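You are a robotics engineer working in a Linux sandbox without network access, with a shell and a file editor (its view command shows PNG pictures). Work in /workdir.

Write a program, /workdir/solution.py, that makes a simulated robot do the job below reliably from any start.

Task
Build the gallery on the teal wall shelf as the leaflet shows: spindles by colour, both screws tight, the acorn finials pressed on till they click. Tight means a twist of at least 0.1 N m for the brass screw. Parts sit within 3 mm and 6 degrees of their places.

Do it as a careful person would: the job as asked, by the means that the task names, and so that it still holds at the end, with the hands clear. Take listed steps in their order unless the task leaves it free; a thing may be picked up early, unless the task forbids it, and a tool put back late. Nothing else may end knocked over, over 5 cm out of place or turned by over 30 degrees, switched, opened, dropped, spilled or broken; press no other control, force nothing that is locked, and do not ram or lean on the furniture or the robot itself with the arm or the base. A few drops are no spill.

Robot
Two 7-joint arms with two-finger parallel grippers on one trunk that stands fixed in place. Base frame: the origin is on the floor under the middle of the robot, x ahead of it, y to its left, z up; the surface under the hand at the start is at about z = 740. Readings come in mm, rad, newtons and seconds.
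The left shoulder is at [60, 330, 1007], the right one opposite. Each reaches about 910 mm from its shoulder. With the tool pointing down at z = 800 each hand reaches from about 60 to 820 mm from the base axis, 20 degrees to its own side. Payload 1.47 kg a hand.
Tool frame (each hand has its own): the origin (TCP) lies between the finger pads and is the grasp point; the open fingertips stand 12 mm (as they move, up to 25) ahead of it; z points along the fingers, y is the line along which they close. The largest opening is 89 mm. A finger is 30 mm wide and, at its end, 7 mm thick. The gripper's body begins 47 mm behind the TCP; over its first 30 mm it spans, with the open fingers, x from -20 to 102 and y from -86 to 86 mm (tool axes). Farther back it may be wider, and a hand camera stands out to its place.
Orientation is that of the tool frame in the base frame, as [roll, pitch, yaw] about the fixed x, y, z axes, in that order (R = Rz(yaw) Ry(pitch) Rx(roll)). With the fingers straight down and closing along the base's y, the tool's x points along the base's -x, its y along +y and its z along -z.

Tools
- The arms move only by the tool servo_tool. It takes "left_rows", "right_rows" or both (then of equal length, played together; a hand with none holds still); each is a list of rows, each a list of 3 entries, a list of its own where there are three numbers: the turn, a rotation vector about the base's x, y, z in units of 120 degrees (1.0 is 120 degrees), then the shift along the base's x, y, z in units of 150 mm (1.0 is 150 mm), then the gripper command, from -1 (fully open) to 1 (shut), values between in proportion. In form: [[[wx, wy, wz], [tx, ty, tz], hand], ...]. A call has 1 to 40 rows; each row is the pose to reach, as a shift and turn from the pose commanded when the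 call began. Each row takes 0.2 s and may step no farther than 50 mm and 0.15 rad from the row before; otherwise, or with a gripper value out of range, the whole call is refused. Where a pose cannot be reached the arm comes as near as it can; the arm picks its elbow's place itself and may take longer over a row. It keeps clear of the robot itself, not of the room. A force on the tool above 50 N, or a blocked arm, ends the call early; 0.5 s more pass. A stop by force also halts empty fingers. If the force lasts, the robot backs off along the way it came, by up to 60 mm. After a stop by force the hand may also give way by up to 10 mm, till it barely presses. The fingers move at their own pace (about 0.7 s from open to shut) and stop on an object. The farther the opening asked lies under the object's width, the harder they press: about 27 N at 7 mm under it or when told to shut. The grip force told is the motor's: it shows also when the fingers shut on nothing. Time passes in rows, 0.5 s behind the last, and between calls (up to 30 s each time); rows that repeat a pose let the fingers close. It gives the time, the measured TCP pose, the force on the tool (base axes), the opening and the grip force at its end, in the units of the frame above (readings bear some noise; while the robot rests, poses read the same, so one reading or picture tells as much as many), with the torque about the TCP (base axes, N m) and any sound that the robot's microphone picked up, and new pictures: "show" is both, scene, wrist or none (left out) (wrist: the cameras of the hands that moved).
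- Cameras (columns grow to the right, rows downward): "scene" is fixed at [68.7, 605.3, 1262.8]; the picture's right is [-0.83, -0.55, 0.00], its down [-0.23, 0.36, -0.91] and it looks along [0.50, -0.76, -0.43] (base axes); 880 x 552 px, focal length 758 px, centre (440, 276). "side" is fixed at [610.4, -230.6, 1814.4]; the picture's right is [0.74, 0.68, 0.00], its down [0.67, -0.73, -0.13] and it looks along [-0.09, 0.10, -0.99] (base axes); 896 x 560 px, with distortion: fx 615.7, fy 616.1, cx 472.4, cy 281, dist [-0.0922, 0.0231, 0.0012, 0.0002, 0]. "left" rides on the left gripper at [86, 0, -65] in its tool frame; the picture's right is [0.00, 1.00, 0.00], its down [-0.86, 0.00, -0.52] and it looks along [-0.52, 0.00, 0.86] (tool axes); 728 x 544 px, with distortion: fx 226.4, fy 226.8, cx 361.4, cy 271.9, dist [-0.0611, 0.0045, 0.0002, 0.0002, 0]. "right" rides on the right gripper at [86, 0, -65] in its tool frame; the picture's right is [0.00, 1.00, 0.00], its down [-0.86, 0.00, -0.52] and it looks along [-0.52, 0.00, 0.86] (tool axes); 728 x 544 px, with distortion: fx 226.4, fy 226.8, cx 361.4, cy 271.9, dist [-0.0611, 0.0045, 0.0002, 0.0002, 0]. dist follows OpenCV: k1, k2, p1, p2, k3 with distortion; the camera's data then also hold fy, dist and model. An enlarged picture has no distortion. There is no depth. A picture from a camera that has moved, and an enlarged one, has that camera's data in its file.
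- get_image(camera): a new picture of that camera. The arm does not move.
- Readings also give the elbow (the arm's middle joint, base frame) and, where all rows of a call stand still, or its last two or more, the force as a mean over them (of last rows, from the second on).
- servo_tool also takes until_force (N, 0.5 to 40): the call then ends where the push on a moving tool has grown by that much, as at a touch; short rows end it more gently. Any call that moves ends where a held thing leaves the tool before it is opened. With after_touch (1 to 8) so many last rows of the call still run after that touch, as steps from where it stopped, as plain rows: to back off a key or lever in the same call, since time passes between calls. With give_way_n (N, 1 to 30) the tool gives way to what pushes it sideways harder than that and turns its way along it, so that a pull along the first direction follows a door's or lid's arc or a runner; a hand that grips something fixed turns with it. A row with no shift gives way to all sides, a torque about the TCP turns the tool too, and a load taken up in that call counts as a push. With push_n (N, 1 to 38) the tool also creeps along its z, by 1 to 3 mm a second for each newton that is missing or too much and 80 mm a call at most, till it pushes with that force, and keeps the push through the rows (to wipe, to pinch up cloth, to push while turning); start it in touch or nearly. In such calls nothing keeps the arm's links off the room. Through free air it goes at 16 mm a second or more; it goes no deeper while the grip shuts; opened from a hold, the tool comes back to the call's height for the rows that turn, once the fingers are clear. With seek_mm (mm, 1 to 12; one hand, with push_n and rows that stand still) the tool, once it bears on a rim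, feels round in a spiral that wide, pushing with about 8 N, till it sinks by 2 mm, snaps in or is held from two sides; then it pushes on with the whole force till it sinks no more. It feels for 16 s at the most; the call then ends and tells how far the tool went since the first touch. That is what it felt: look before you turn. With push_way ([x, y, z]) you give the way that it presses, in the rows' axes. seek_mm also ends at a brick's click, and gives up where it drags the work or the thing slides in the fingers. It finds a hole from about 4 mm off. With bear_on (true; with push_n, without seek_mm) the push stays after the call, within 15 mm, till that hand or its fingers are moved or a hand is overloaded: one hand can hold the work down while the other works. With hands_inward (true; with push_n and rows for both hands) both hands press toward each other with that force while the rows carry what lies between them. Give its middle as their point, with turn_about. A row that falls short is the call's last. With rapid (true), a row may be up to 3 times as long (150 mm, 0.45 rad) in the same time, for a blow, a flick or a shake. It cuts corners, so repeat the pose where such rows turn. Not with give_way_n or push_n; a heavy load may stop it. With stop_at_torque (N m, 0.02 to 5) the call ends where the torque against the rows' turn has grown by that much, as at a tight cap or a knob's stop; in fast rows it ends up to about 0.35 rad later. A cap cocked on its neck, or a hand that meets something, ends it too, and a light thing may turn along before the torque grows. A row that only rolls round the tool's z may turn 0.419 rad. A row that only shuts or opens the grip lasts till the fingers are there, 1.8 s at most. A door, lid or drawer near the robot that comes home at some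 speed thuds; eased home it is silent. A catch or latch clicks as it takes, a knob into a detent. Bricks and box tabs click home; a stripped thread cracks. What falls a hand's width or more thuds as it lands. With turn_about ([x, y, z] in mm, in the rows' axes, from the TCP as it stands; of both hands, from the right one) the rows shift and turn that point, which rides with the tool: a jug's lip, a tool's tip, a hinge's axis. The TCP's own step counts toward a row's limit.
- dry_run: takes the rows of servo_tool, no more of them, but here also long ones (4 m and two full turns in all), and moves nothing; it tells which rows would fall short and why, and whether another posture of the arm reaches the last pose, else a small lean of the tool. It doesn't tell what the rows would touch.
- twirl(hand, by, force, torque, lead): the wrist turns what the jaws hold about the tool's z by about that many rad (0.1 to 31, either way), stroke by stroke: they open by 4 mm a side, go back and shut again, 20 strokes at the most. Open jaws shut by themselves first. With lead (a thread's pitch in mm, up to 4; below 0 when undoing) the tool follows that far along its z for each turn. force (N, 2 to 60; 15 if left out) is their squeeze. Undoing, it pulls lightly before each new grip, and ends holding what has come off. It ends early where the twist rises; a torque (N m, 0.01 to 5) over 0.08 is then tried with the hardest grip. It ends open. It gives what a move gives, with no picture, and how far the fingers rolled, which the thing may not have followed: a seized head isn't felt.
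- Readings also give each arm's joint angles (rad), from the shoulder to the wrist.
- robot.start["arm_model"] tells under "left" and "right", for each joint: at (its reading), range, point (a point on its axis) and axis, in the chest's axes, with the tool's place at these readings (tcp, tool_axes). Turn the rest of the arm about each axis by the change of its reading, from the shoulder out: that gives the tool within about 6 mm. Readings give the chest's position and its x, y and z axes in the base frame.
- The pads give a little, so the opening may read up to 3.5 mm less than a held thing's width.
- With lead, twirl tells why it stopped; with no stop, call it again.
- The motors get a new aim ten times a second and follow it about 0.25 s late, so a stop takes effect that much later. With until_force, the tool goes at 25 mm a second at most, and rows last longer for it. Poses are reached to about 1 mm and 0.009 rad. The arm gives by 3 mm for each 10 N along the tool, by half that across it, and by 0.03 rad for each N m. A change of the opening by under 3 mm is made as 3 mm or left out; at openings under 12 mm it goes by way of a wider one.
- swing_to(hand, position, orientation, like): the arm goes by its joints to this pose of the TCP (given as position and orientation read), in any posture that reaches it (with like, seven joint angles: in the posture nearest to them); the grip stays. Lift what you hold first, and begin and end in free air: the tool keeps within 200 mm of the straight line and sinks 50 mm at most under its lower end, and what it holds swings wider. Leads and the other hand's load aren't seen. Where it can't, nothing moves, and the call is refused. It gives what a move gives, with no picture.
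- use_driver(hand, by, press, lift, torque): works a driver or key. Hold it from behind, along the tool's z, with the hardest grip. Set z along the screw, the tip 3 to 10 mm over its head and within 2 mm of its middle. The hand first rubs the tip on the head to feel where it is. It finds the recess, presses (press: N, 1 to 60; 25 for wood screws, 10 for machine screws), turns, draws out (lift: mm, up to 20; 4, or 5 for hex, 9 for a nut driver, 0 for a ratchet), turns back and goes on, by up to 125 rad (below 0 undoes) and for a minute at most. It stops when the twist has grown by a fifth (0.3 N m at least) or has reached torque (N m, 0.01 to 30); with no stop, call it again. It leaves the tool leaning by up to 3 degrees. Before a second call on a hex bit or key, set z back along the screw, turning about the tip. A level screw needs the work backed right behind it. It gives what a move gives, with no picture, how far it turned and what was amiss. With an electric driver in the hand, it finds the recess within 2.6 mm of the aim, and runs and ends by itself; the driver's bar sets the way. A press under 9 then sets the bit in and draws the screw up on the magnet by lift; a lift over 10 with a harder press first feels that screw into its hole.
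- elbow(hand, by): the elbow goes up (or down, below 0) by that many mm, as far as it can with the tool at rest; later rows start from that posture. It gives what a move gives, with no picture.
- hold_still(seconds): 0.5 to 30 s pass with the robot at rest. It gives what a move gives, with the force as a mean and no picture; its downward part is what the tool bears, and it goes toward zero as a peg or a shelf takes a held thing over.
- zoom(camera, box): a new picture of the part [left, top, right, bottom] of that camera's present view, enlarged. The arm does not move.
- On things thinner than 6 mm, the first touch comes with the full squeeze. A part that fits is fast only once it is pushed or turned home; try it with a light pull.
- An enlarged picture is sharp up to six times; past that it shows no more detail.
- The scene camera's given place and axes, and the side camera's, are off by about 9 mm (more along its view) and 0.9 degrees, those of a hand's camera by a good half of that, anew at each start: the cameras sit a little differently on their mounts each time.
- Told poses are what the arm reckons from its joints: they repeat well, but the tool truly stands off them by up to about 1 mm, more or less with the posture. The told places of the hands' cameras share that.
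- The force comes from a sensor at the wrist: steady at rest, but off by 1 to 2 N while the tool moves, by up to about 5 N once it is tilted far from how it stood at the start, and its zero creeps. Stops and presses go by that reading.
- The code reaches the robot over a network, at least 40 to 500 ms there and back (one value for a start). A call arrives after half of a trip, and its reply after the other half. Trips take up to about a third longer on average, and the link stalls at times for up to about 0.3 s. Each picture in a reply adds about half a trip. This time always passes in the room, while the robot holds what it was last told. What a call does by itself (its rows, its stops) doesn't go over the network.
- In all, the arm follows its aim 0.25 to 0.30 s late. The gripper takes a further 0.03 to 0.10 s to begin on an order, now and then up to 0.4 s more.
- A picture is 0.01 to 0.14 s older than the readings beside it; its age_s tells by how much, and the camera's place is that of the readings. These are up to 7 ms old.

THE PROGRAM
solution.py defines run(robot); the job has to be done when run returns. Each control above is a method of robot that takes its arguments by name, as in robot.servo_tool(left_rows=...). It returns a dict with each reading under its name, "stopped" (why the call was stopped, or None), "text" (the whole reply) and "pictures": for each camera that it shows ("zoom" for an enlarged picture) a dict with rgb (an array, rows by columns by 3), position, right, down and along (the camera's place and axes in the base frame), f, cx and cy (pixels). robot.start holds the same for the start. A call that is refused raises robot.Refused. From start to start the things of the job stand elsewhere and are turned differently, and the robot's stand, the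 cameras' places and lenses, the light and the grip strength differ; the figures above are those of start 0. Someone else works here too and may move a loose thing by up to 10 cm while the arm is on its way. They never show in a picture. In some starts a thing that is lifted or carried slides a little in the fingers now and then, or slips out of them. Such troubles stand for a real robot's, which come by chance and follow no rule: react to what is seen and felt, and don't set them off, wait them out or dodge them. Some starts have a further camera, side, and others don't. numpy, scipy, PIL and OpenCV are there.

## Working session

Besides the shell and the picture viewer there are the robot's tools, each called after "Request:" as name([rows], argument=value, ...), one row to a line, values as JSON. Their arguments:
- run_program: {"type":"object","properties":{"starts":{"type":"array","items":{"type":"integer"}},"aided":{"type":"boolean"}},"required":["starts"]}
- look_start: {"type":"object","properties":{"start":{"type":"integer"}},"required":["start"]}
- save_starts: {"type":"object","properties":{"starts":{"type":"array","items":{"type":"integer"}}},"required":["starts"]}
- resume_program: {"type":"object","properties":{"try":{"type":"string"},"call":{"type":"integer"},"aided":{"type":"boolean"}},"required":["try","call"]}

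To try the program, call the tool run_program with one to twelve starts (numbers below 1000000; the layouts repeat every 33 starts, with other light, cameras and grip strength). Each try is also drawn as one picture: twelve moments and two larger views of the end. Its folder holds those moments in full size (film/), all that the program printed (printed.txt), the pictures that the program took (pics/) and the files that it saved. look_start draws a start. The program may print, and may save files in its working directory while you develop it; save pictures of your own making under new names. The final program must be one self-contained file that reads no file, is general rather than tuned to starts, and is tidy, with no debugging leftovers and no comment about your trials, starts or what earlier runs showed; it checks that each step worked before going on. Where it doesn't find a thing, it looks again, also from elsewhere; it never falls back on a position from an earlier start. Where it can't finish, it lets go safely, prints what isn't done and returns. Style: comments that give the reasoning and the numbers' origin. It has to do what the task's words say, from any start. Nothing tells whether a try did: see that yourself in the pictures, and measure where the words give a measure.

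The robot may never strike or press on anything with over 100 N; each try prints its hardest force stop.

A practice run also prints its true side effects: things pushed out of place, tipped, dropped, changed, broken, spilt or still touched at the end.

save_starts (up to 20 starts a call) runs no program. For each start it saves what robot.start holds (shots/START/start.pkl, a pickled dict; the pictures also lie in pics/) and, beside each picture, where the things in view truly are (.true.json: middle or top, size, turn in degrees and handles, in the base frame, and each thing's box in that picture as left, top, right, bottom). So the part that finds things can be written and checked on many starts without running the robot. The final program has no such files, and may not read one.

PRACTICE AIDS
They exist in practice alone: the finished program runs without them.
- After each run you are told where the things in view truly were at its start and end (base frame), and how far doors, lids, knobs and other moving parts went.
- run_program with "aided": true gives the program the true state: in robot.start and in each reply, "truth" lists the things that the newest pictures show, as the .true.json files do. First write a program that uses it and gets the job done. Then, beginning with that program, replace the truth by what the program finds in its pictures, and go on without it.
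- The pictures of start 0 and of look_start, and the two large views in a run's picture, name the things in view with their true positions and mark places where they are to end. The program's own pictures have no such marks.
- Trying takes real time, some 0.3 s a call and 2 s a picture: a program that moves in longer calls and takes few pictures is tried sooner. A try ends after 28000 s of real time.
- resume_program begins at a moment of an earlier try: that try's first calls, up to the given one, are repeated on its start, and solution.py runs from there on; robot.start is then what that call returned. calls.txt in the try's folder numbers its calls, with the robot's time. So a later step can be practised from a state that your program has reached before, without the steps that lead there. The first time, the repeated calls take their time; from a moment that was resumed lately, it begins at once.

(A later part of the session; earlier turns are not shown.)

View /workdir/pics/m.png

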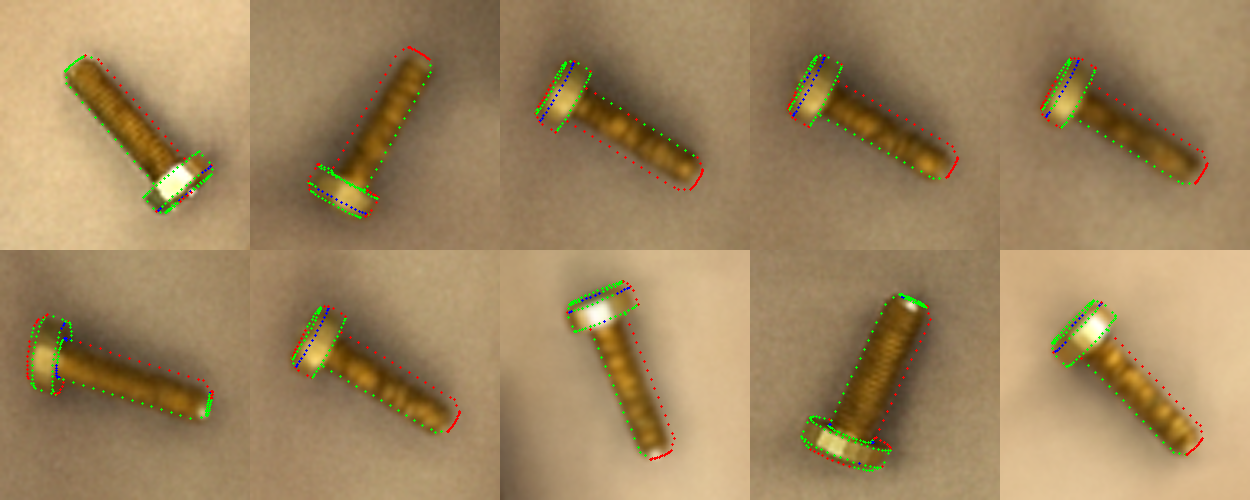

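```bash
cd /workdir; wc -l src/*.py dev/*.py | tail -60; cat src/a_head.py src/b_shapes.py
```

```text
    97 src/a_head.py
   280 src/b_shapes.py
   277 src/c_vision.py
   403 src/d_arm.py
   131 src/e_calib.py
   253 src/f_world.py
   241 src/g_plan.py
   304 src/h_job.py
   173 src/i_screws.py
    84 src/j_run.py
    55 dev/hooks.py
    36 dev/ld.py
     8 dev/main.py
    20 dev/mkworld.py
    27 dev/prof.py
    16 dev/survey.py
     7 dev/t1.py
    22 dev/t10.py
    32 dev/t2.py
    32 dev/t3.py
    11 dev/t4.py
    16 dev/t5.py
    15 dev/t6.py
    14 dev/t7.py
     9 dev/t8.py
    12 dev/t9.py
    14 dev/t_cal.py
    19 dev/t_col.py
    28 dev/t_cr.py
    27 dev/t_det.py
    11 dev/t_dr.py
    15 dev/t_dr2.py
    16 dev/t_fol.py
    20 dev/t_h.py
     7 dev/t_hh.py
     6 dev/t_m.py
    41 dev/t_obs.py
    18 dev/t_plan.py
    15 dev/t_prof.py
    17 dev/t_sc.py
    29 dev/t_sw.py
    21 dev/t_tip.py
     9 dev/t_v.py
     8 dev/t_why.py
    16 dev/t_why2.py
    23 dev/t_why3.py
     1 dev/x_cp.py
    65 dev/x_dr.py
     7 dev/x_res.py
    32 dev/x_tq.py
    43 dev/x_tw.py
  3083 total
"""Builds the gallery on the teal shelf in the order of the leaflet.

Posts, ferrules, spindles (blue, orange, yellow, orange, blue), rail, screws, finials.

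Everything is found with the two hand cameras, by laying the edges of a measured model of each
part over the pictures. The shelf is also the target on which both cameras are calibrated. For each
part a planner picks a hand and a grip that fit at both ends of the move; the part is measured again
just before it is gripped, and once more in the hand together with its seat, so that neither a moved
part nor a slide in the fingers nor the arm's own error ends up in the result.

Lengths are in mm, angles in rad unless they say otherwise, poses are 4 x 4 matrices.
"""
import contextlib
import functools
import itertools

import cv2
import numpy as np
from scipy.optimize import least_squares
from scipy.spatial.transform import Rotation

EX, EY, UP = np.eye(3)
DEG = np.pi / 180


class Trouble(Exception):
    """A step did not work out; whoever asked for it looks again and may try anew."""


class Refusal(Trouble):
    """The robot turned a call down, and nothing moved."""


def unit(v):
    return v / (np.linalg.norm(v, axis=-1, keepdims=True) + 1e-12)


def rz(a):
    c, s, o = np.cos(a), np.sin(a), np.zeros(np.shape(a))
    return np.stack([c, -s, o, s, c, o, o, o, o + 1], -1).reshape(np.shape(a) + (3, 3))


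def ry(a):
    c, s, o = np.cos(a), np.sin(a), np.zeros(np.shape(a))
    return np.stack([c, o, s, o, o + 1, o, -s, o, c], -1).reshape(np.shape(a) + (3, 3))


def turn(vector):
    return Rotation.from_rotvec(vector).as_matrix()


def turn_between(a, b):
    """The rotation vector, in base axes, that takes pose a's orientation to pose b's."""
    return Rotation.from_matrix(b[:3, :3] @ a[:3, :3].T).as_rotvec()


def frame(rotation=np.eye(3), origin=(0, 0, 0)):
    pose = np.eye(4)
    pose[:3, :3], pose[:3, 3] = rotation, origin
    return pose


def apply(pose, points):
    return np.asarray(points, float) @ pose[:3, :3].T + pose[:3, 3]


def shifted(pose, shift):
    return frame(pose[:3, :3], pose[:3, 3] + shift)


def turned(pose, vector, pivot):
    rotation = turn(vector)
    return frame(rotation, pivot - rotation @ pivot) @ pose


def blend(a, b, share):
    return frame(turn(share * turn_between(a, b)) @ a[:3, :3], a[:3, 3] + share * (b[:3, 3] - a[:3, 3]))


def angle_between(a, b):
    return float(np.arccos(np.clip(unit(a) @ unit(b), -1, 1)))


def azimuth(v):
    return float(np.arctan2(v[1], v[0]))


def circle(radius, count):
    return radius * rz(np.arange(count) * 2 * np.pi / count)[:, :, 0]


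def tool_axes(yaw, tilt=0.0):
    """Fingers down, the camera side toward `yaw`; a tilt above 0 lifts the camera side."""
    return rz(yaw) @ ry(-tilt) @ np.diag([1.0, -1, -1])


inverse = np.linalg.inv


# ---------------------------------------------------------------------------------------------
# Shapes: coarse solids to keep clear of, and exact edges to lay over pictures
# ---------------------------------------------------------------------------------------------

class Solids:
    """A set of boxes and upright drums, each with a pose and half sizes."""

    def __init__(self, poses=np.zeros((0, 4, 4)), halves=np.zeros((0, 3)), drums=np.zeros(0, bool)):
        self.poses, self.halves, self.drums = poses, halves, drums

    def __add__(self, other):
        return Solids(np.concatenate([self.poses, other.poses]), np.concatenate([self.halves, other.halves]),
                      np.concatenate([self.drums, other.drums]))

    def moved(self, pose):
        return Solids(pose @ self.poses, self.halves, self.drums)

    def grown(self, margin):
        return Solids(self.poses, self.halves + margin, self.drums)

    def local(self, points):
        return (points[None] - self.poses[:, None, :3, 3]) @ self.poses[:, :3, :3]

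    def distances(self, points):
        """Signed distance of each point (columns) from each solid (rows)."""
        q = np.abs(self.local(points))
        q[self.drums, :, 0] = np.hypot(q[self.drums, :, 0], q[self.drums, :, 1])
        q[self.drums, :, 1] = 0
        q -= self.halves[:, None]
        return np.sqrt((np.maximum(q, 0) ** 2).sum(2)) + np.minimum(q.max(2), 0)

    def distance(self, points):
        return self.distances(points).min(0, initial=1e4)

    def near(self, point, radius):
        keep = self.distances(point[None])[:, 0] < radius
        return Solids(self.poses[keep], self.halves[keep], self.drums[keep])

    def hide(self, points, eye):
        """Which points cannot be seen from the eye (one, or one for each). Drums count as their boxes."""
        start = self.local(points)
        way = self.local(np.atleast_2d(eye)) - start
        way[np.abs(way) < 1e-9] = 1e-9
        a, b = (-self.halves[:, None] - start) / way, (self.halves[:, None] - start) / way
        enter, leave = np.minimum(a, b).max(2), np.maximum(a, b).min(2)
        return ((enter < leave) & (leave > 0) & (enter < 1)).any(0)

    def skin(self, step):
        """Points all over the boxes' faces, at most `step` apart."""
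        points = []
        for pose, half in zip(self.poses, self.halves):
            grid = np.stack(np.meshgrid(*[np.linspace(-h, h, int(np.ceil(2 * h / step)) + 1) for h in half]), -1)
            grid = grid.reshape(-1, 3)
            points.append(apply(pose, grid[(np.abs(grid) > half - 1e-6).any(1)]))
        return np.concatenate(points)


def box(x, y, z):
    low, high = np.array([x, y, z], float).T
    return Solids(frame(origin=(low + high) / 2)[None], np.abs(high - low)[None] / 2, np.array([False]))


def drum(radius, z):
    return Solids(frame(origin=(0, 0, np.mean(z)))[None], np.array([[radius, radius, (z[1] - z[0]) / 2]]),
                  np.array([True]))


def bar(start, end, half_width, half_thickness):
    """A box between two points of the y-z plane, `half_width` to each side along x."""
    start, end = np.array([0, *start], float), np.array([0, *end], float)
    along = unit(end - start)
    pose = frame(np.stack([EX, np.cross(along, EX), along], 1), (start + end) / 2)
    return Solids(pose[None], np.array([[half_width, half_thickness, np.linalg.norm(end - start) / 2]]),
                  np.array([False]))


def edges(points, tangents, normal_a, normal_b, sharp):
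    """Short pieces of edge, one a row: middle, direction times length, both faces' normals, sharp or not."""
    columns = [np.broadcast_to(c, np.shape(points)) for c in (points, tangents, normal_a, normal_b)]
    return np.hstack(columns + [np.full((len(points), 1), float(sharp))])


def line_edges(start, end, normal_a, normal_b, step=1.5):
    start, end = np.array(start, float), np.array(end, float)
    count = max(1, round(np.linalg.norm(end - start) / step))
    points = start + (np.arange(count)[:, None] + 0.5) / count * (end - start)
    return edges(points, (end - start) / count, normal_a, normal_b, True)


def box_edges(x, y, z, step=1.5):
    bounds, found = np.array([x, y, z], float), []
    for along, i, j in itertools.product(range(3), (0, 1), (0, 1)):
        a, b = (along + 1) % 3, (along + 2) % 3
        start, end = bounds[:, 0].copy(), bounds[:, 1].copy()
        start[a] = end[a] = bounds[a, i]
        start[b] = end[b] = bounds[b, j]
        found.append(line_edges(start, end, np.eye(3)[a] * (2 * i - 1), np.eye(3)[b] * (2 * j - 1), step))
    return np.vstack(found)


def rim_edges(centre, radius, facing=UP, count=24):
    """The rim of a round hole in a face that looks up or down."""
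    ring = rz(np.arange(count) * 2 * np.pi / count)
    return edges(centre + ring[:, :, 0] * radius, ring[:, :, 1] * radius * 2 * np.pi / count, facing, facing, True)


def square_rim_edges(centre, half):
    corners = centre + half * np.array([[1, 1, 0], [-1, 1, 0], [-1, -1, 0], [1, -1, 0]])
    return np.vstack([line_edges(corners[i - 1], corners[i], UP, UP) for i in range(4)])


def turned_edges(profile, crease, count=40):
    """Edges of a turned part, from its (radius, height) profile that runs from the foot to the top.

    A bend of the profile by more than `crease` shows as a line.
    """
    pitch = 2 * np.pi / count
    profile = np.array([(0, profile[0][1]), *profile, (0, profile[-1][1])], float)
    ways = np.diff(profile, axis=0)
    normals = unit(np.stack([ways[:, 1], 0 * ways[:, 1], -ways[:, 0]], 1))
    ring, before, after = (rz((np.arange(count) + k) * pitch) for k in (0, -0.5, 0.5))
    found = []
    for i in range(1, len(profile) - 1):
        radius, height = profile[i]
        found.append(edges(after @ [radius, 0, height], after[:, :, 1] * radius * pitch, after @ normals[i - 1],
                           after @ normals[i], angle_between(normals[i - 1], normals[i]) > crease))
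        pieces = max(1, round(np.hypot(*ways[i]) / 1.5)) if i < len(profile) - 2 else 0
        for k in range(pieces):
            radius, height = profile[i] + (k + 0.5) / pieces * ways[i]
            found.append(edges(ring @ [radius, 0, height], ring @ [ways[i, 0], 0, ways[i, 1]] / pieces,
                               before @ normals[i], after @ normals[i], False))
    return np.vstack(found)


class Shape:
    """A thing's geometry in its own frame. A turned part has a profile about its z axis.

    `points` lie on its edges and surface, `core` well inside it, where its colour can be read.
    """

    def __init__(self, solids, *edge_sets, profile=None, crease=55 * DEG):
        self.solids = solids
        self.profile = None if profile is None else np.array(profile, float)
        self.edges = np.vstack(edge_sets + (() if profile is None else (turned_edges(profile, crease),)))
        self.normals = np.stack([self.edges[:, 6:9], self.edges[:, 9:12]])
        self.levels = (self.normals * self.edges[:, :3]).sum(2)
        self.low, self.high = self.edges[:, :3].min(0), self.edges[:, :3].max(0)
        self.middle = (self.low + self.high) / 2
        self.radius = float(np.linalg.norm(self.high - self.low) / 2)
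        self.points = self.edges[np.unique(np.round(self.edges[:, :3] / 3), axis=0, return_index=True)[1], :3]
        if profile is None:
            self.core = Solids(solids.poses[:1], solids.halves[:1] - 3.5, solids.drums[:1]).skin(self.radius / 8)
        else:
            heights = np.linspace(self.low[2] + 2, self.high[2] - 2, 24)
            radii = 0.7 * np.interp(heights, self.profile[:, 1], self.profile[:, 0])
            self.core = rz(2.4 * np.arange(24))[:, :, 0] * radii[:, None] + heights[:, None] * UP

    def blocks(self, points, ways):
        """Whether the shape's body lies along those ways from the points."""
        if self.profile is None:
            return self.solids.grown(-0.3).hide(points + ways, points + 2 * self.radius * ways)
        ray = points[:, None] + ways[:, None] * (1.5 * (1.3 * self.radius) ** np.linspace(0, 1, 16))[:, None]
        radius = np.interp(ray[..., 2], self.profile[:, 1], self.profile[:, 0], left=0, right=0)
        return (np.hypot(ray[..., 0], ray[..., 1]) < radius - 0.25).any(1)

    def edges_seen_from(self, eye):
        """The rows of `edges` that make the outline or are sharp and in sight; the eye is in the shape's frame."""
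        a, b = (self.normals @ eye - self.levels) / np.linalg.norm(eye - self.middle)
        seen = self.edges[(a * b < 0) | ((self.edges[:, 12] > 0) & (np.maximum(a, b) > 0.1))]
        return seen[~self.blocks(seen[:, :3], unit(eye - seen[:, :3]))]

    def stand_out(self, seen, eye):
        """Which of these edges must show: holes' rims, and those that have the background behind them."""
        return (seen[:, 6:9] == seen[:, 9:12]).all(1) | ~self.blocks(seen[:, :3], unit(seen[:, :3] - eye))


class Group:
    """Shapes that are fixed to each other, to be fitted as one. `members` pairs each with its pose."""

    def __init__(self, members):
        self.members = members
        self.solids = [shape.solids.grown(-0.3).moved(pose) for shape, pose in members]

    def edges_seen_from(self, eye):
        found = []
        for i, (shape, pose) in enumerate(self.members):
            seen = shape.edges_seen_from(apply(inverse(pose), eye))
            vectors = seen[:, :12].reshape(-1, 4, 3) @ pose[:3, :3].T
            vectors[:, 0] += pose[:3, 3]
            hidden = sum(self.solids[:i] + self.solids[i + 1:], Solids()).hide(vectors[:, 0], eye)
            found.append(np.c_[vectors.reshape(-1, 12), seen[:, 12]][~hidden])
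        return np.vstack(found)

    @staticmethod
    def stand_out(seen, _):
        return np.ones(len(seen), bool)


# All sizes were measured in calibrated close-ups. A part's origin is the middle of its foot and its
# z axis points up once it is built in. The shelf's origin is the middle hole in its top face, with
# x toward the backboard and y along the row of holes.
PITCH, POST_Y = 44.0, 135.0
SHELF_HEIGHT, RECESS, TENON, POST_LENGTH, RAIL_HEIGHT = 20.0, 3.0, 15.0, 85.0, 16.0
FERRULE_HEIGHT, SPINDLE_PIN, SHANK, SCREW_LENGTH = 14.0, 25.0, 23.0, 27.0
THREAD_START = 1.5  # how far a loose screw's tip sinks into its post

SHELF = Shape(
    sum((box((76, 87), (-y, y), (0, z)) for y, z in ((160, 37), (135, 45), (110, 52), (80, 59), (45, 65))),
        box((-23, 87), (-160, 160), (-SHELF_HEIGHT, 0))),
    *(rim_edges((0, i * PITCH, 0), 11.53, count=32) for i in range(-2, 3)),
    *(rim_edges((0, i * PITCH, -RECESS), 4.7, count=16) for i in range(-2, 3)),
    *(square_rim_edges((0, y, 0), 6.75) for y in (-POST_Y, POST_Y)),
    *(line_edges((-23, y, 0), (70, y, 0), UP, UP, 3) for y in (-160, 160)),
    line_edges((-23, -160, 0), (-23, 160, 0), UP, UP, 3))
POST = Shape(
    box((-11, 11), (-11, 11), (TENON, POST_LENGTH)) + box((-6.5, 6.5), (-6.5, 6.5), (0, TENON)),
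    box_edges((-10.85, 10.85), (-10.85, 10.85), (TENON + 0.15, POST_LENGTH - 0.15)),
    box_edges((-6.4, 6.4), (-6.4, 6.4), (0.1, TENON + 2)),
    *(rim_edges((0, 0, POST_LENGTH), radius, count=20) for radius in (3, 5)))
FERRULE = Shape(
    drum(11, (0, FERRULE_HEIGHT)), rim_edges((0, 0, FERRULE_HEIGHT - 1), 5), rim_edges((0, 0, 1), 5, -UP),
    profile=[(10.5, 0), (11, 0.5), (11, FERRULE_HEIGHT - 0.5), (10.5, FERRULE_HEIGHT)], crease=40 * DEG)
SPINDLE = Shape(
    drum(4.5, (0, 91)) + drum(9, (SPINDLE_PIN, 62)) + drum(7, (62, 85)),
    profile=[(3.4, 0), (4.45, 2), (4.5, 25), (8.35, 25.01), (8.35, 29.2), (5.55, 34), (6.7, 37.5), (8.8, 43.1),
             (9.05, 50.2), (8.7, 56), (4.9, 70.2), (7.1, 75.2), (7.1, 76), (5.15, 79.7), (6.8, 81.7), (6.8, 83.7),
             (4.05, 83.71), (4, 88.6), (2.1, 91)])
RAIL = Shape(
    box((-12, 12), (-152, 152), (0, RAIL_HEIGHT)), box_edges((-12, 12), (-152, 152), (0, RAIL_HEIGHT), 2.5),
    *(rim_edges((0, y, RAIL_HEIGHT), 3.3, count=20) for y in (-POST_Y, POST_Y)))
SCREW = Shape(
    drum(3, (0, SHANK)) + drum(5.5, (SHANK, SCREW_LENGTH)), rim_edges((0, 0, SCREW_LENGTH), 2.85),
    profile=[(1.9, 0), (2.95, 1.6), (2.95, SHANK), (5.4, SHANK + 0.01), (5.4, 26), (4.55, SCREW_LENGTH)], crease=35 * DEG)
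FINIAL = Shape(
    drum(11, (0, 9)) + drum(9.8, (9, 25)) + drum(5, (25, 29)), rim_edges((0, 0, 0), 6.6, -UP),
    profile=[(10.6, 0), (10.6, 8.7), (6.7, 11), (9.1, 15), (9.6, 17), (9.1, 19), (6.5, 24.8), (4.2, 27.2), (0.8, 29)])

DRIVER = Shape(
    drum(3, (0, 103)) + drum(13, (103, 130)) + drum(16.4, (130, 205.5)),
    profile=[(0.6, 0), (2.9, 3.6), (2.9, 103), (10, 104), (12.8, 107.5), (12.8, 114.8), (11.8, 123), (16.1, 148.5),
             (16.3, 185), (16, 198), (12.5, 202.7), (6.3, 205.5)])
DRIVER_TIP = Shape(  # its four blades, two of them along x, and the rim at which the round shank ends
    Solids(), *(line_edges(way * a + low * UP, way * b + high * UP, UP, UP, 0.7) for way in circle(1, 4)
                for a, low, b, high in ((0.8, 0, 2.9, 3.6), (2.9, 3.6, 2.9, 15))),
    profile=[(2.9, 15), (2.9, 18), (2.8, 19)], crease=100 * DEG)
LEAFLET = Shape(  # an A3 card that leans back by 30 degrees; here it stands upright, its face toward -x
    box((0, 8), (-240, 240), (0, 297)), box_edges((0, 0.1), (-210, 210), (0, 297), 6))

# The board with the blocks that are fixed on it: two spindle racks, the post rack and the screw block.
BOARD_THICKNESS = 9.0
BOARD_BOXES = [((-165, 165), (-400, 400), (0, 9)), ((-87.7, -51.7), (215, 375), (9, 35)),
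               ((-17.7, 18.3), (245, 350), (9, 35)), ((60.3, 100.3), (240, 350), (9, 24)),
               ((22.3, 48.3), (-290, -205), (9, 24))]
BOARD = Shape(sum((box(*bounds) for bounds in BOARD_BOXES), Solids()), *(box_edges(*bounds, 6) for bounds in BOARD_BOXES))


def finger_tip(opening):
    """How far the fingertips stand ahead of the TCP: they swing on 55 mm links (checked by touch)."""
    return np.sqrt(55.0 ** 2 - (opening / 2 - 8.5) ** 2) - 30.0


FINGER_HALF_WIDTH, FINGER_CORNER, PAD_LENGTH = 16.0, 3.0, 40.0
HAND_BODY = (box((-21, 24), (-50, 50), (-75, -46)) + box((-32, 34), (-52, 52), (-140, -75))
             + box((-53, -32), (-20, 20), (-124, -84)) + box((-42, 42), (-42, 42), (-215, -140))
             + box((-14, 14), (-14, 14), (-14, 14)).moved(frame(ry(-31 * DEG), (94, 0, -79)))
             + box((-30, 30), (-6, 6), (-6, 6)).moved(frame(ry(-33 * DEG), (60, 0, -108))))


def finger_solids(opening):
    """Both fingers in the tool frame: their plates, and what carries the plates."""
    tip, half = finger_tip(opening), opening / 2
    corner = (np.interp(opening, (10, 40, 89), (53, 66, 82)), np.interp(opening, (10, 40, 89), (-44, -51, -69)))
    plate = box((-FINGER_HALF_WIDTH, FINGER_HALF_WIDTH), (half, half + 7), (tip - 41, tip))
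    links = (box((-8.5, 8.5), (half + 7, half + 13.5), (tip - 42, tip - 8.5))
             + box((-14, 14), (half + 2, half + 18), (tip - 70, tip - 41))
             + bar((half + 11, tip - 47), corner, 7.5, 7) + bar(corner, (42, -80), 7.5, 7))
    flip = frame(rz(np.pi))
    return plate + plate.moved(flip), links + links.moved(flip)
```

```bash
cd /workdir; cat src/c_vision.py
```

```text
# ---------------------------------------------------------------------------------------------
# Vision: pictures, and fitting a shape's edges to them
# ---------------------------------------------------------------------------------------------

TABLE_GUESS = 740.0  # the height given for the work surface, used until the shelf has been touched


def camera_pose(picture):
    axes = np.stack([picture["right"], picture["down"], picture["along"]], 1)
    return frame(Rotation.from_matrix(axes).as_matrix(), picture["position"])


def to_lab(rgb):
    return cv2.cvtColor(rgb.astype(np.float32) / 255, cv2.COLOR_RGB2Lab)


def log_tone(rgb):
    """Logarithms of red over green, blue over green, and green. Shade leaves the first two as they are."""
    logs = np.log(rgb.astype(np.float32) + 4)
    return np.stack([logs[..., 0] - logs[..., 1], logs[..., 2] - logs[..., 1], logs[..., 1]], -1)


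def white_balance(rgb):
    """Gains that make this picture grey on the whole, as the room, the table and the hand are."""
    red, blue, _ = np.median(log_tone(rgb), (0, 1))
    gains = np.exp([-red, 0, -blue])
    return gains / gains.min()


def likeness(tone, colour):
    """How well tones fit a colour, from 0 to 1; the colour is a middle tone and its spread."""
    middle, spread = np.float32(colour)
    return np.exp(-(((tone - middle) / spread) ** 2).sum(-1))


def sample(image, pixels):
    pixels = pixels.astype(np.float32)
    return cv2.remap(image, pixels[..., 0], pixels[..., 1], cv2.INTER_LINEAR, borderMode=cv2.BORDER_REPLICATE)


class View:
    """An enlarged (so undistorted) picture of a hand camera, with the hand as it stood."""

    def __init__(self, picture, arm):
        self.rgb, self.f = np.minimum(picture["rgb"] * arm.mount.gains, 255).astype(np.uint8), picture["f"]
        self.centre = np.array([picture["cx"], picture["cy"]]) - 0.5
        self.size = np.array(self.rgb.shape[1::-1])
        self.mount = arm.mount
        self.told_tool, self.camera = arm.told_pose, arm.camera
        self.opening = arm.opening
        self.lab = cv2.GaussianBlur(to_lab(self.rgb), (0, 0), 0.8)

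    def tone(self):
        """The picture's log tones, the third being by how much a small patch outshines what is around it."""
        tone = log_tone(cv2.GaussianBlur(self.rgb, (0, 0), 1.0))
        side = int(45 * self.f / max(self.eye[2] - TABLE_GUESS, 60))  # 45 mm is wider than any small part
        tone[..., 2] = np.minimum(cv2.morphologyEx(tone[..., 2].copy(), cv2.MORPH_TOPHAT, np.ones((side, side))), 0.4)
        return tone

    @property
    def pose(self):
        return self.tool @ self.camera @ self.mount.correction

    @property
    def tool(self):
        return shifted(self.told_tool, self.mount.offset)

    @property
    def eye(self):
        return self.pose[:3, 3]

    @property
    def hand(self):
        plates, links = finger_solids(self.opening)
        return (plates.grown(0.4) + links.grown(1) + box((-21, 28), (-54, 54), (-120, -45))).moved(self.tool)

    def project(self, points):
        local = apply(inverse(self.pose), points)
        return local[..., :2] / np.maximum(local[..., 2:], 1) * self.f + self.centre

    def shows(self, points, border=4):
        pixels = self.project(points)
        return ((pixels > border) & (pixels < self.size - 1 - border)).all(-1)

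    def onto(self, pixels, height):
        """Where the rays through these pixels come down to that height."""
        rays = np.c_[(pixels - self.centre) / self.f, np.ones(len(pixels))] @ self.pose[:3, :3].T
        return self.eye + rays * (height - self.eye[2]) / np.minimum(rays[:, 2:], -0.01)

    def scale(self, point):
        """Pixels to a millimetre at that point."""
        return self.f / max((point - self.eye) @ self.pose[:3, 2], 1)

    def outline(self, shape, pose, others=Solids()):
        """The shape's edges that this picture shows: points and tangents in the base frame, and their rows."""
        seen = shape.edges_seen_from(apply(inverse(pose), self.eye))
        seen = seen[self.shows(apply(pose, seen[:, :3]))]
        points = apply(pose, seen[:, :3])
        keep = ~(self.hand + others).hide(points + unit(self.eye - points), self.eye)
        return points[keep], seen[keep, 3:6] @ pose[:3, :3].T, seen[keep]

    def match(self, points, tangents, reach):
        """Looks across each piece of edge, `reach` mm to each side, for the picture's edge.

        Gives for each piece how its image moves across the edge as the point moves (px per mm), how
        far off the picture's edge lies (px), its contrast and the piece's length (px).
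        """
        pixels = self.project(points)
        along = self.project(points + tangents / 2) - self.project(points - tangents / 2)
        length, along = np.linalg.norm(along, axis=1), unit(along)
        across = along @ [[0, 1], [-1, 0]]
        slope = np.stack([((self.project(points + 0.01 * e) - pixels) * across).sum(1) * 100 for e in np.eye(3)], 1)
        span = max(2.0, reach * self.scale(points.mean(0)))
        steps = np.arange(-np.ceil(span) - 1.5, np.ceil(span) + 1.6, 0.5)
        line = pixels[:, None] + steps[:, None] * across[:, None]
        colours = sum(sample(self.lab, line + k * along[:, None]) for k in (-2, -1, 0, 1, 2)) / 5
        # Colour counts for more than lightness, which shadows and highlights change as well.
        contrast = np.linalg.norm((colours[:, 4:] - colours[:, :-4]) * (1, 1.5, 1.5), axis=2)
        steps, rows = steps[2:-2], np.arange(len(points))
        before, here, after = contrast[:, :-2], contrast[:, 1:-1], contrast[:, 2:]
        merit = np.sqrt(here) * ((here >= before) & (here > after)) * np.exp(-(steps[1:-1] / span) ** 2)
        best = merit.argmax(1)
        before, here, after = before[rows, best], here[rows, best], after[rows, best]
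        offset = steps[1:-1][best] + 0.25 * (before - after) / np.minimum(before - 2 * here + after, -1e-6)
        found = merit[rows, best] > 0
        return slope, np.where(found, offset, span), np.where(found, here, 0), length


EDGE_CONTRAST = 2.5  # Lab units over two pixels; grain and wood figure stay under it
MODEL_ERROR = 0.25  # how far a piece of edge may lie off its model, however sharp the picture


def edge_weights(contrast, length):
    return np.clip(contrast / EDGE_CONTRAST - 0.7, 0, 1) * np.minimum(length / 4, 1)


def robust_step(jacobian, offsets, weights, tolerance, prior):
    """One Gauss-Newton step in units of the prior's spread; edges beyond the tolerance fade out."""
    step = np.zeros(len(prior))
    for _ in range(5):
        w = weights / (1 + ((offsets - jacobian @ step) / tolerance) ** 2) ** 2
        step = np.linalg.solve(jacobian.T @ (jacobian * w[:, None]) + np.eye(len(prior)),
                               jacobian.T @ (w * offsets) - prior)
    return step


def fit(shape, guess, views, spread, reach=2.0, axes=np.eye(3), others=Solids(), pivot=None):
    """The pose near the guess at which the shape's edges meet the pictures' edges.

    `spread` says how far the guess may be off: three shifts and three turns along `axes`.
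    """
    spread, state, pose = np.array(spread, float), np.zeros(6), guess
    pivot = apply(guess, shape.middle) if pivot is None else pivot
    for span in reach * np.array([1, 0.7, 0.5, 0.35, 0.25, 0.2]):
        rows = []
        for view in views:
            points, tangents, _ = view.outline(shape, pose, others)
            if len(points) > 5:
                slope, offsets, contrast, length = view.match(points, tangents, span)
                lever = np.cross(points - pivot - axes @ (state * spread)[:3], slope)
                tolerance = np.full(len(points), max(0.8, 0.5 * span * view.scale(pivot)))
                weights = edge_weights(contrast, length) / (1 + (MODEL_ERROR * view.scale(pivot)) ** 2)
                rows.append((np.hstack([slope @ axes, lever @ axes]) * spread, offsets, weights, tolerance))
        if not rows:
            break
        state += robust_step(*map(np.concatenate, zip(*rows)), state)
        change = state * spread
        pose = shifted(turned(guess, axes @ change[3:], pivot), axes @ change[:3])
    return pose


def agreement(shape, pose, views, others=Solids(), tolerance=0.35):
    """The share of the shape's edges that the pictures bear out, and those edges' length in mm.

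    An edge between two faces of one colour counts if it shows, but is not missed if it doesn't.
    """
    good = total = 0.0
    for view in views:
        points, tangents, seen = view.outline(shape, pose, others)
        if len(points) > 5:
            scale = view.scale(points.mean(0))
            _, offsets, contrast, length = view.match(points, tangents, 2 * tolerance)
            credit = (np.abs(offsets) < max(1.2, tolerance * scale)) * np.clip(contrast / EDGE_CONTRAST - 0.8, 0, 1)
            good += (length * credit).sum() / scale
            total += (length * np.maximum(credit, shape.stand_out(seen, apply(inverse(pose), view.eye)))).sum() / scale
    return good / max(total, 1e-6), total


class Plan:
    """Pictures laid flat on a level plane, where moving a thing only shifts its outline.

    One picture shows a whole thing as its camera sees it. Several agree only about what lies in the plane.
    """

    def __init__(self, views, centre, half, step, skip=Solids()):
        self.views, self.centre, self.step = views, np.array(centre, float), step
        self.eye = views[0].eye if len(views) == 1 else self.centre + 1e5 * UP
        self.count = int(half / step)
        ticks = np.arange(-self.count, self.count + 1) * step
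        self.grid = self.centre + np.stack(np.meshgrid(ticks, ticks, [0.0], indexing="ij"), -1)[:, :, 0]
        wanted = skip.distance(self.grid.reshape(-1, 3)).reshape(self.grid.shape[:2]) > 0
        self.shown = [view.shows(self.grid) & wanted for view in views]
        self.likenesses = {}

    def flat(self, view, image):
        blur = 0.4 * self.step * view.scale(self.centre)
        return sample(cv2.GaussianBlur(image, (0, 0), blur) if blur > 1 else image, view.project(self.grid))

    def strength(self):
        """For eight directions: how clear an edge of that direction is at or next to each cell, 0 to 1."""
        best = np.zeros((8,) + self.grid.shape[:2], np.float32)
        for view, shown in zip(self.views, self.shown):
            lab = self.flat(view, view.lab) * np.float32([1, 1.5, 1.5])
            dx, dy = cv2.Sobel(lab, -1, 0, 1) / 4, cv2.Sobel(lab, -1, 1, 0) / 4
            xx, xy, yy = (dx * dx).sum(2), (dx * dy).sum(2), (dy * dy).sum(2)
            angle = np.float32(np.arange(8) * np.pi / 8)[:, None, None]
            power = np.sqrt(np.maximum(xx * np.cos(angle) ** 2 + xy * np.sin(2 * angle) + yy * np.sin(angle) ** 2, 0))
            best = np.maximum(best, (power - 1.5 * np.roll(power, 4, 0) - 1) * shown)
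        return np.stack([cv2.dilate(clear / (clear + 5), np.ones((2, 2))) for clear in best])

    def likeness(self, colour):
        if colour not in self.likenesses:
            self.likenesses[colour] = np.max([likeness(self.flat(view, view.tone), colour) * shown
                                              for view, shown in zip(self.views, self.shown)], 0)
        return self.likenesses[colour]

    def cells(self, points):
        flat = self.eye + (points - self.eye) * (self.centre[2] - self.eye[2]) / np.minimum(points[:, 2:] - self.eye[2], -1)
        return (flat - self.centre)[:, :2] / self.step + self.count

    def in_plane(self, points):
        return np.abs(points[:, 2] - self.centre[2]) < (np.inf if len(self.views) == 1 else 16)

    def gather(self, maps, cells, r):
        """The mean of the maps at their cells, for each shift of all the cells by up to r."""
        total = np.zeros((2 * r + 1, 2 * r + 1), np.float32)
        inside = (np.abs(np.round(cells) - self.count) <= self.count - r).all(1).tolist()
        for values, (i, j) in itertools.compress(zip(maps, np.round(cells).astype(int).tolist()), inside):
            total += values[i - r:i + r + 1, j - r:j + r + 1]
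        return total / max(len(cells), 1)

    def slide(self, shape, pose, radius, colour=None, pieces=64):
        """Slides the shape by up to `radius` to where its edges and colour fit best; gives the fit and the pose."""
        seen = shape.edges_seen_from(apply(inverse(pose), self.eye))
        seen = seen[self.in_plane(apply(pose, seen[:, :3]))]
        points, tangents = apply(pose, seen[:, :3]), seen[:, 3:6] @ pose[:3, :3].T
        ways = self.cells(points + tangents / 2) - self.cells(points - tangents / 2)
        lengths = np.cumsum(np.linalg.norm(ways, axis=1))
        chosen = np.searchsorted(lengths, (np.arange(pieces) + 0.5) / pieces * lengths[-1])
        directions = np.round(np.arctan2(ways[chosen, 1], ways[chosen, 0]) / (np.pi / 8) + 4).astype(int) % 8
        r = int(radius / self.step)
        total = self.gather([self.strength[k] for k in directions], self.cells(points[chosen]) + 0.5, r)
        if colour is not None:
            core = apply(pose, shape.core)
            core = core[self.in_plane(core)]
            total *= 0.2 + 0.8 * self.gather(itertools.repeat(self.likeness(colour)), self.cells(core), r)
        i, j = np.unravel_index(total.argmax(), total.shape)
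        gain = self.step * (self.eye[2] - points[:, 2].mean()) / (self.eye[2] - self.centre[2])
        return float(total[i, j]), shifted(pose, gain * np.array([i - r, j - r, 0]))

    def search(self, shape, guesses, radius, colour=None, pieces=64):
        """Slides each guess; gives their fits and poses, the best first."""
        return sorted((self.slide(shape, guess, radius, colour, pieces) for guess in guesses), key=lambda found: -found[0])


def blobs(mask):
    """The connected patches of a mask as arrays of cell indices, the largest first."""
    count, labels, stats, _ = cv2.connectedComponentsWithStats(mask.astype(np.uint8))
    found = []
    for k in 1 + np.argsort(-stats[1:, 4]):
        left, top, width, height, _ = stats[k]
        found.append(np.argwhere(labels[top:top + height, left:left + width] == k) + (top, left))
    return found
```

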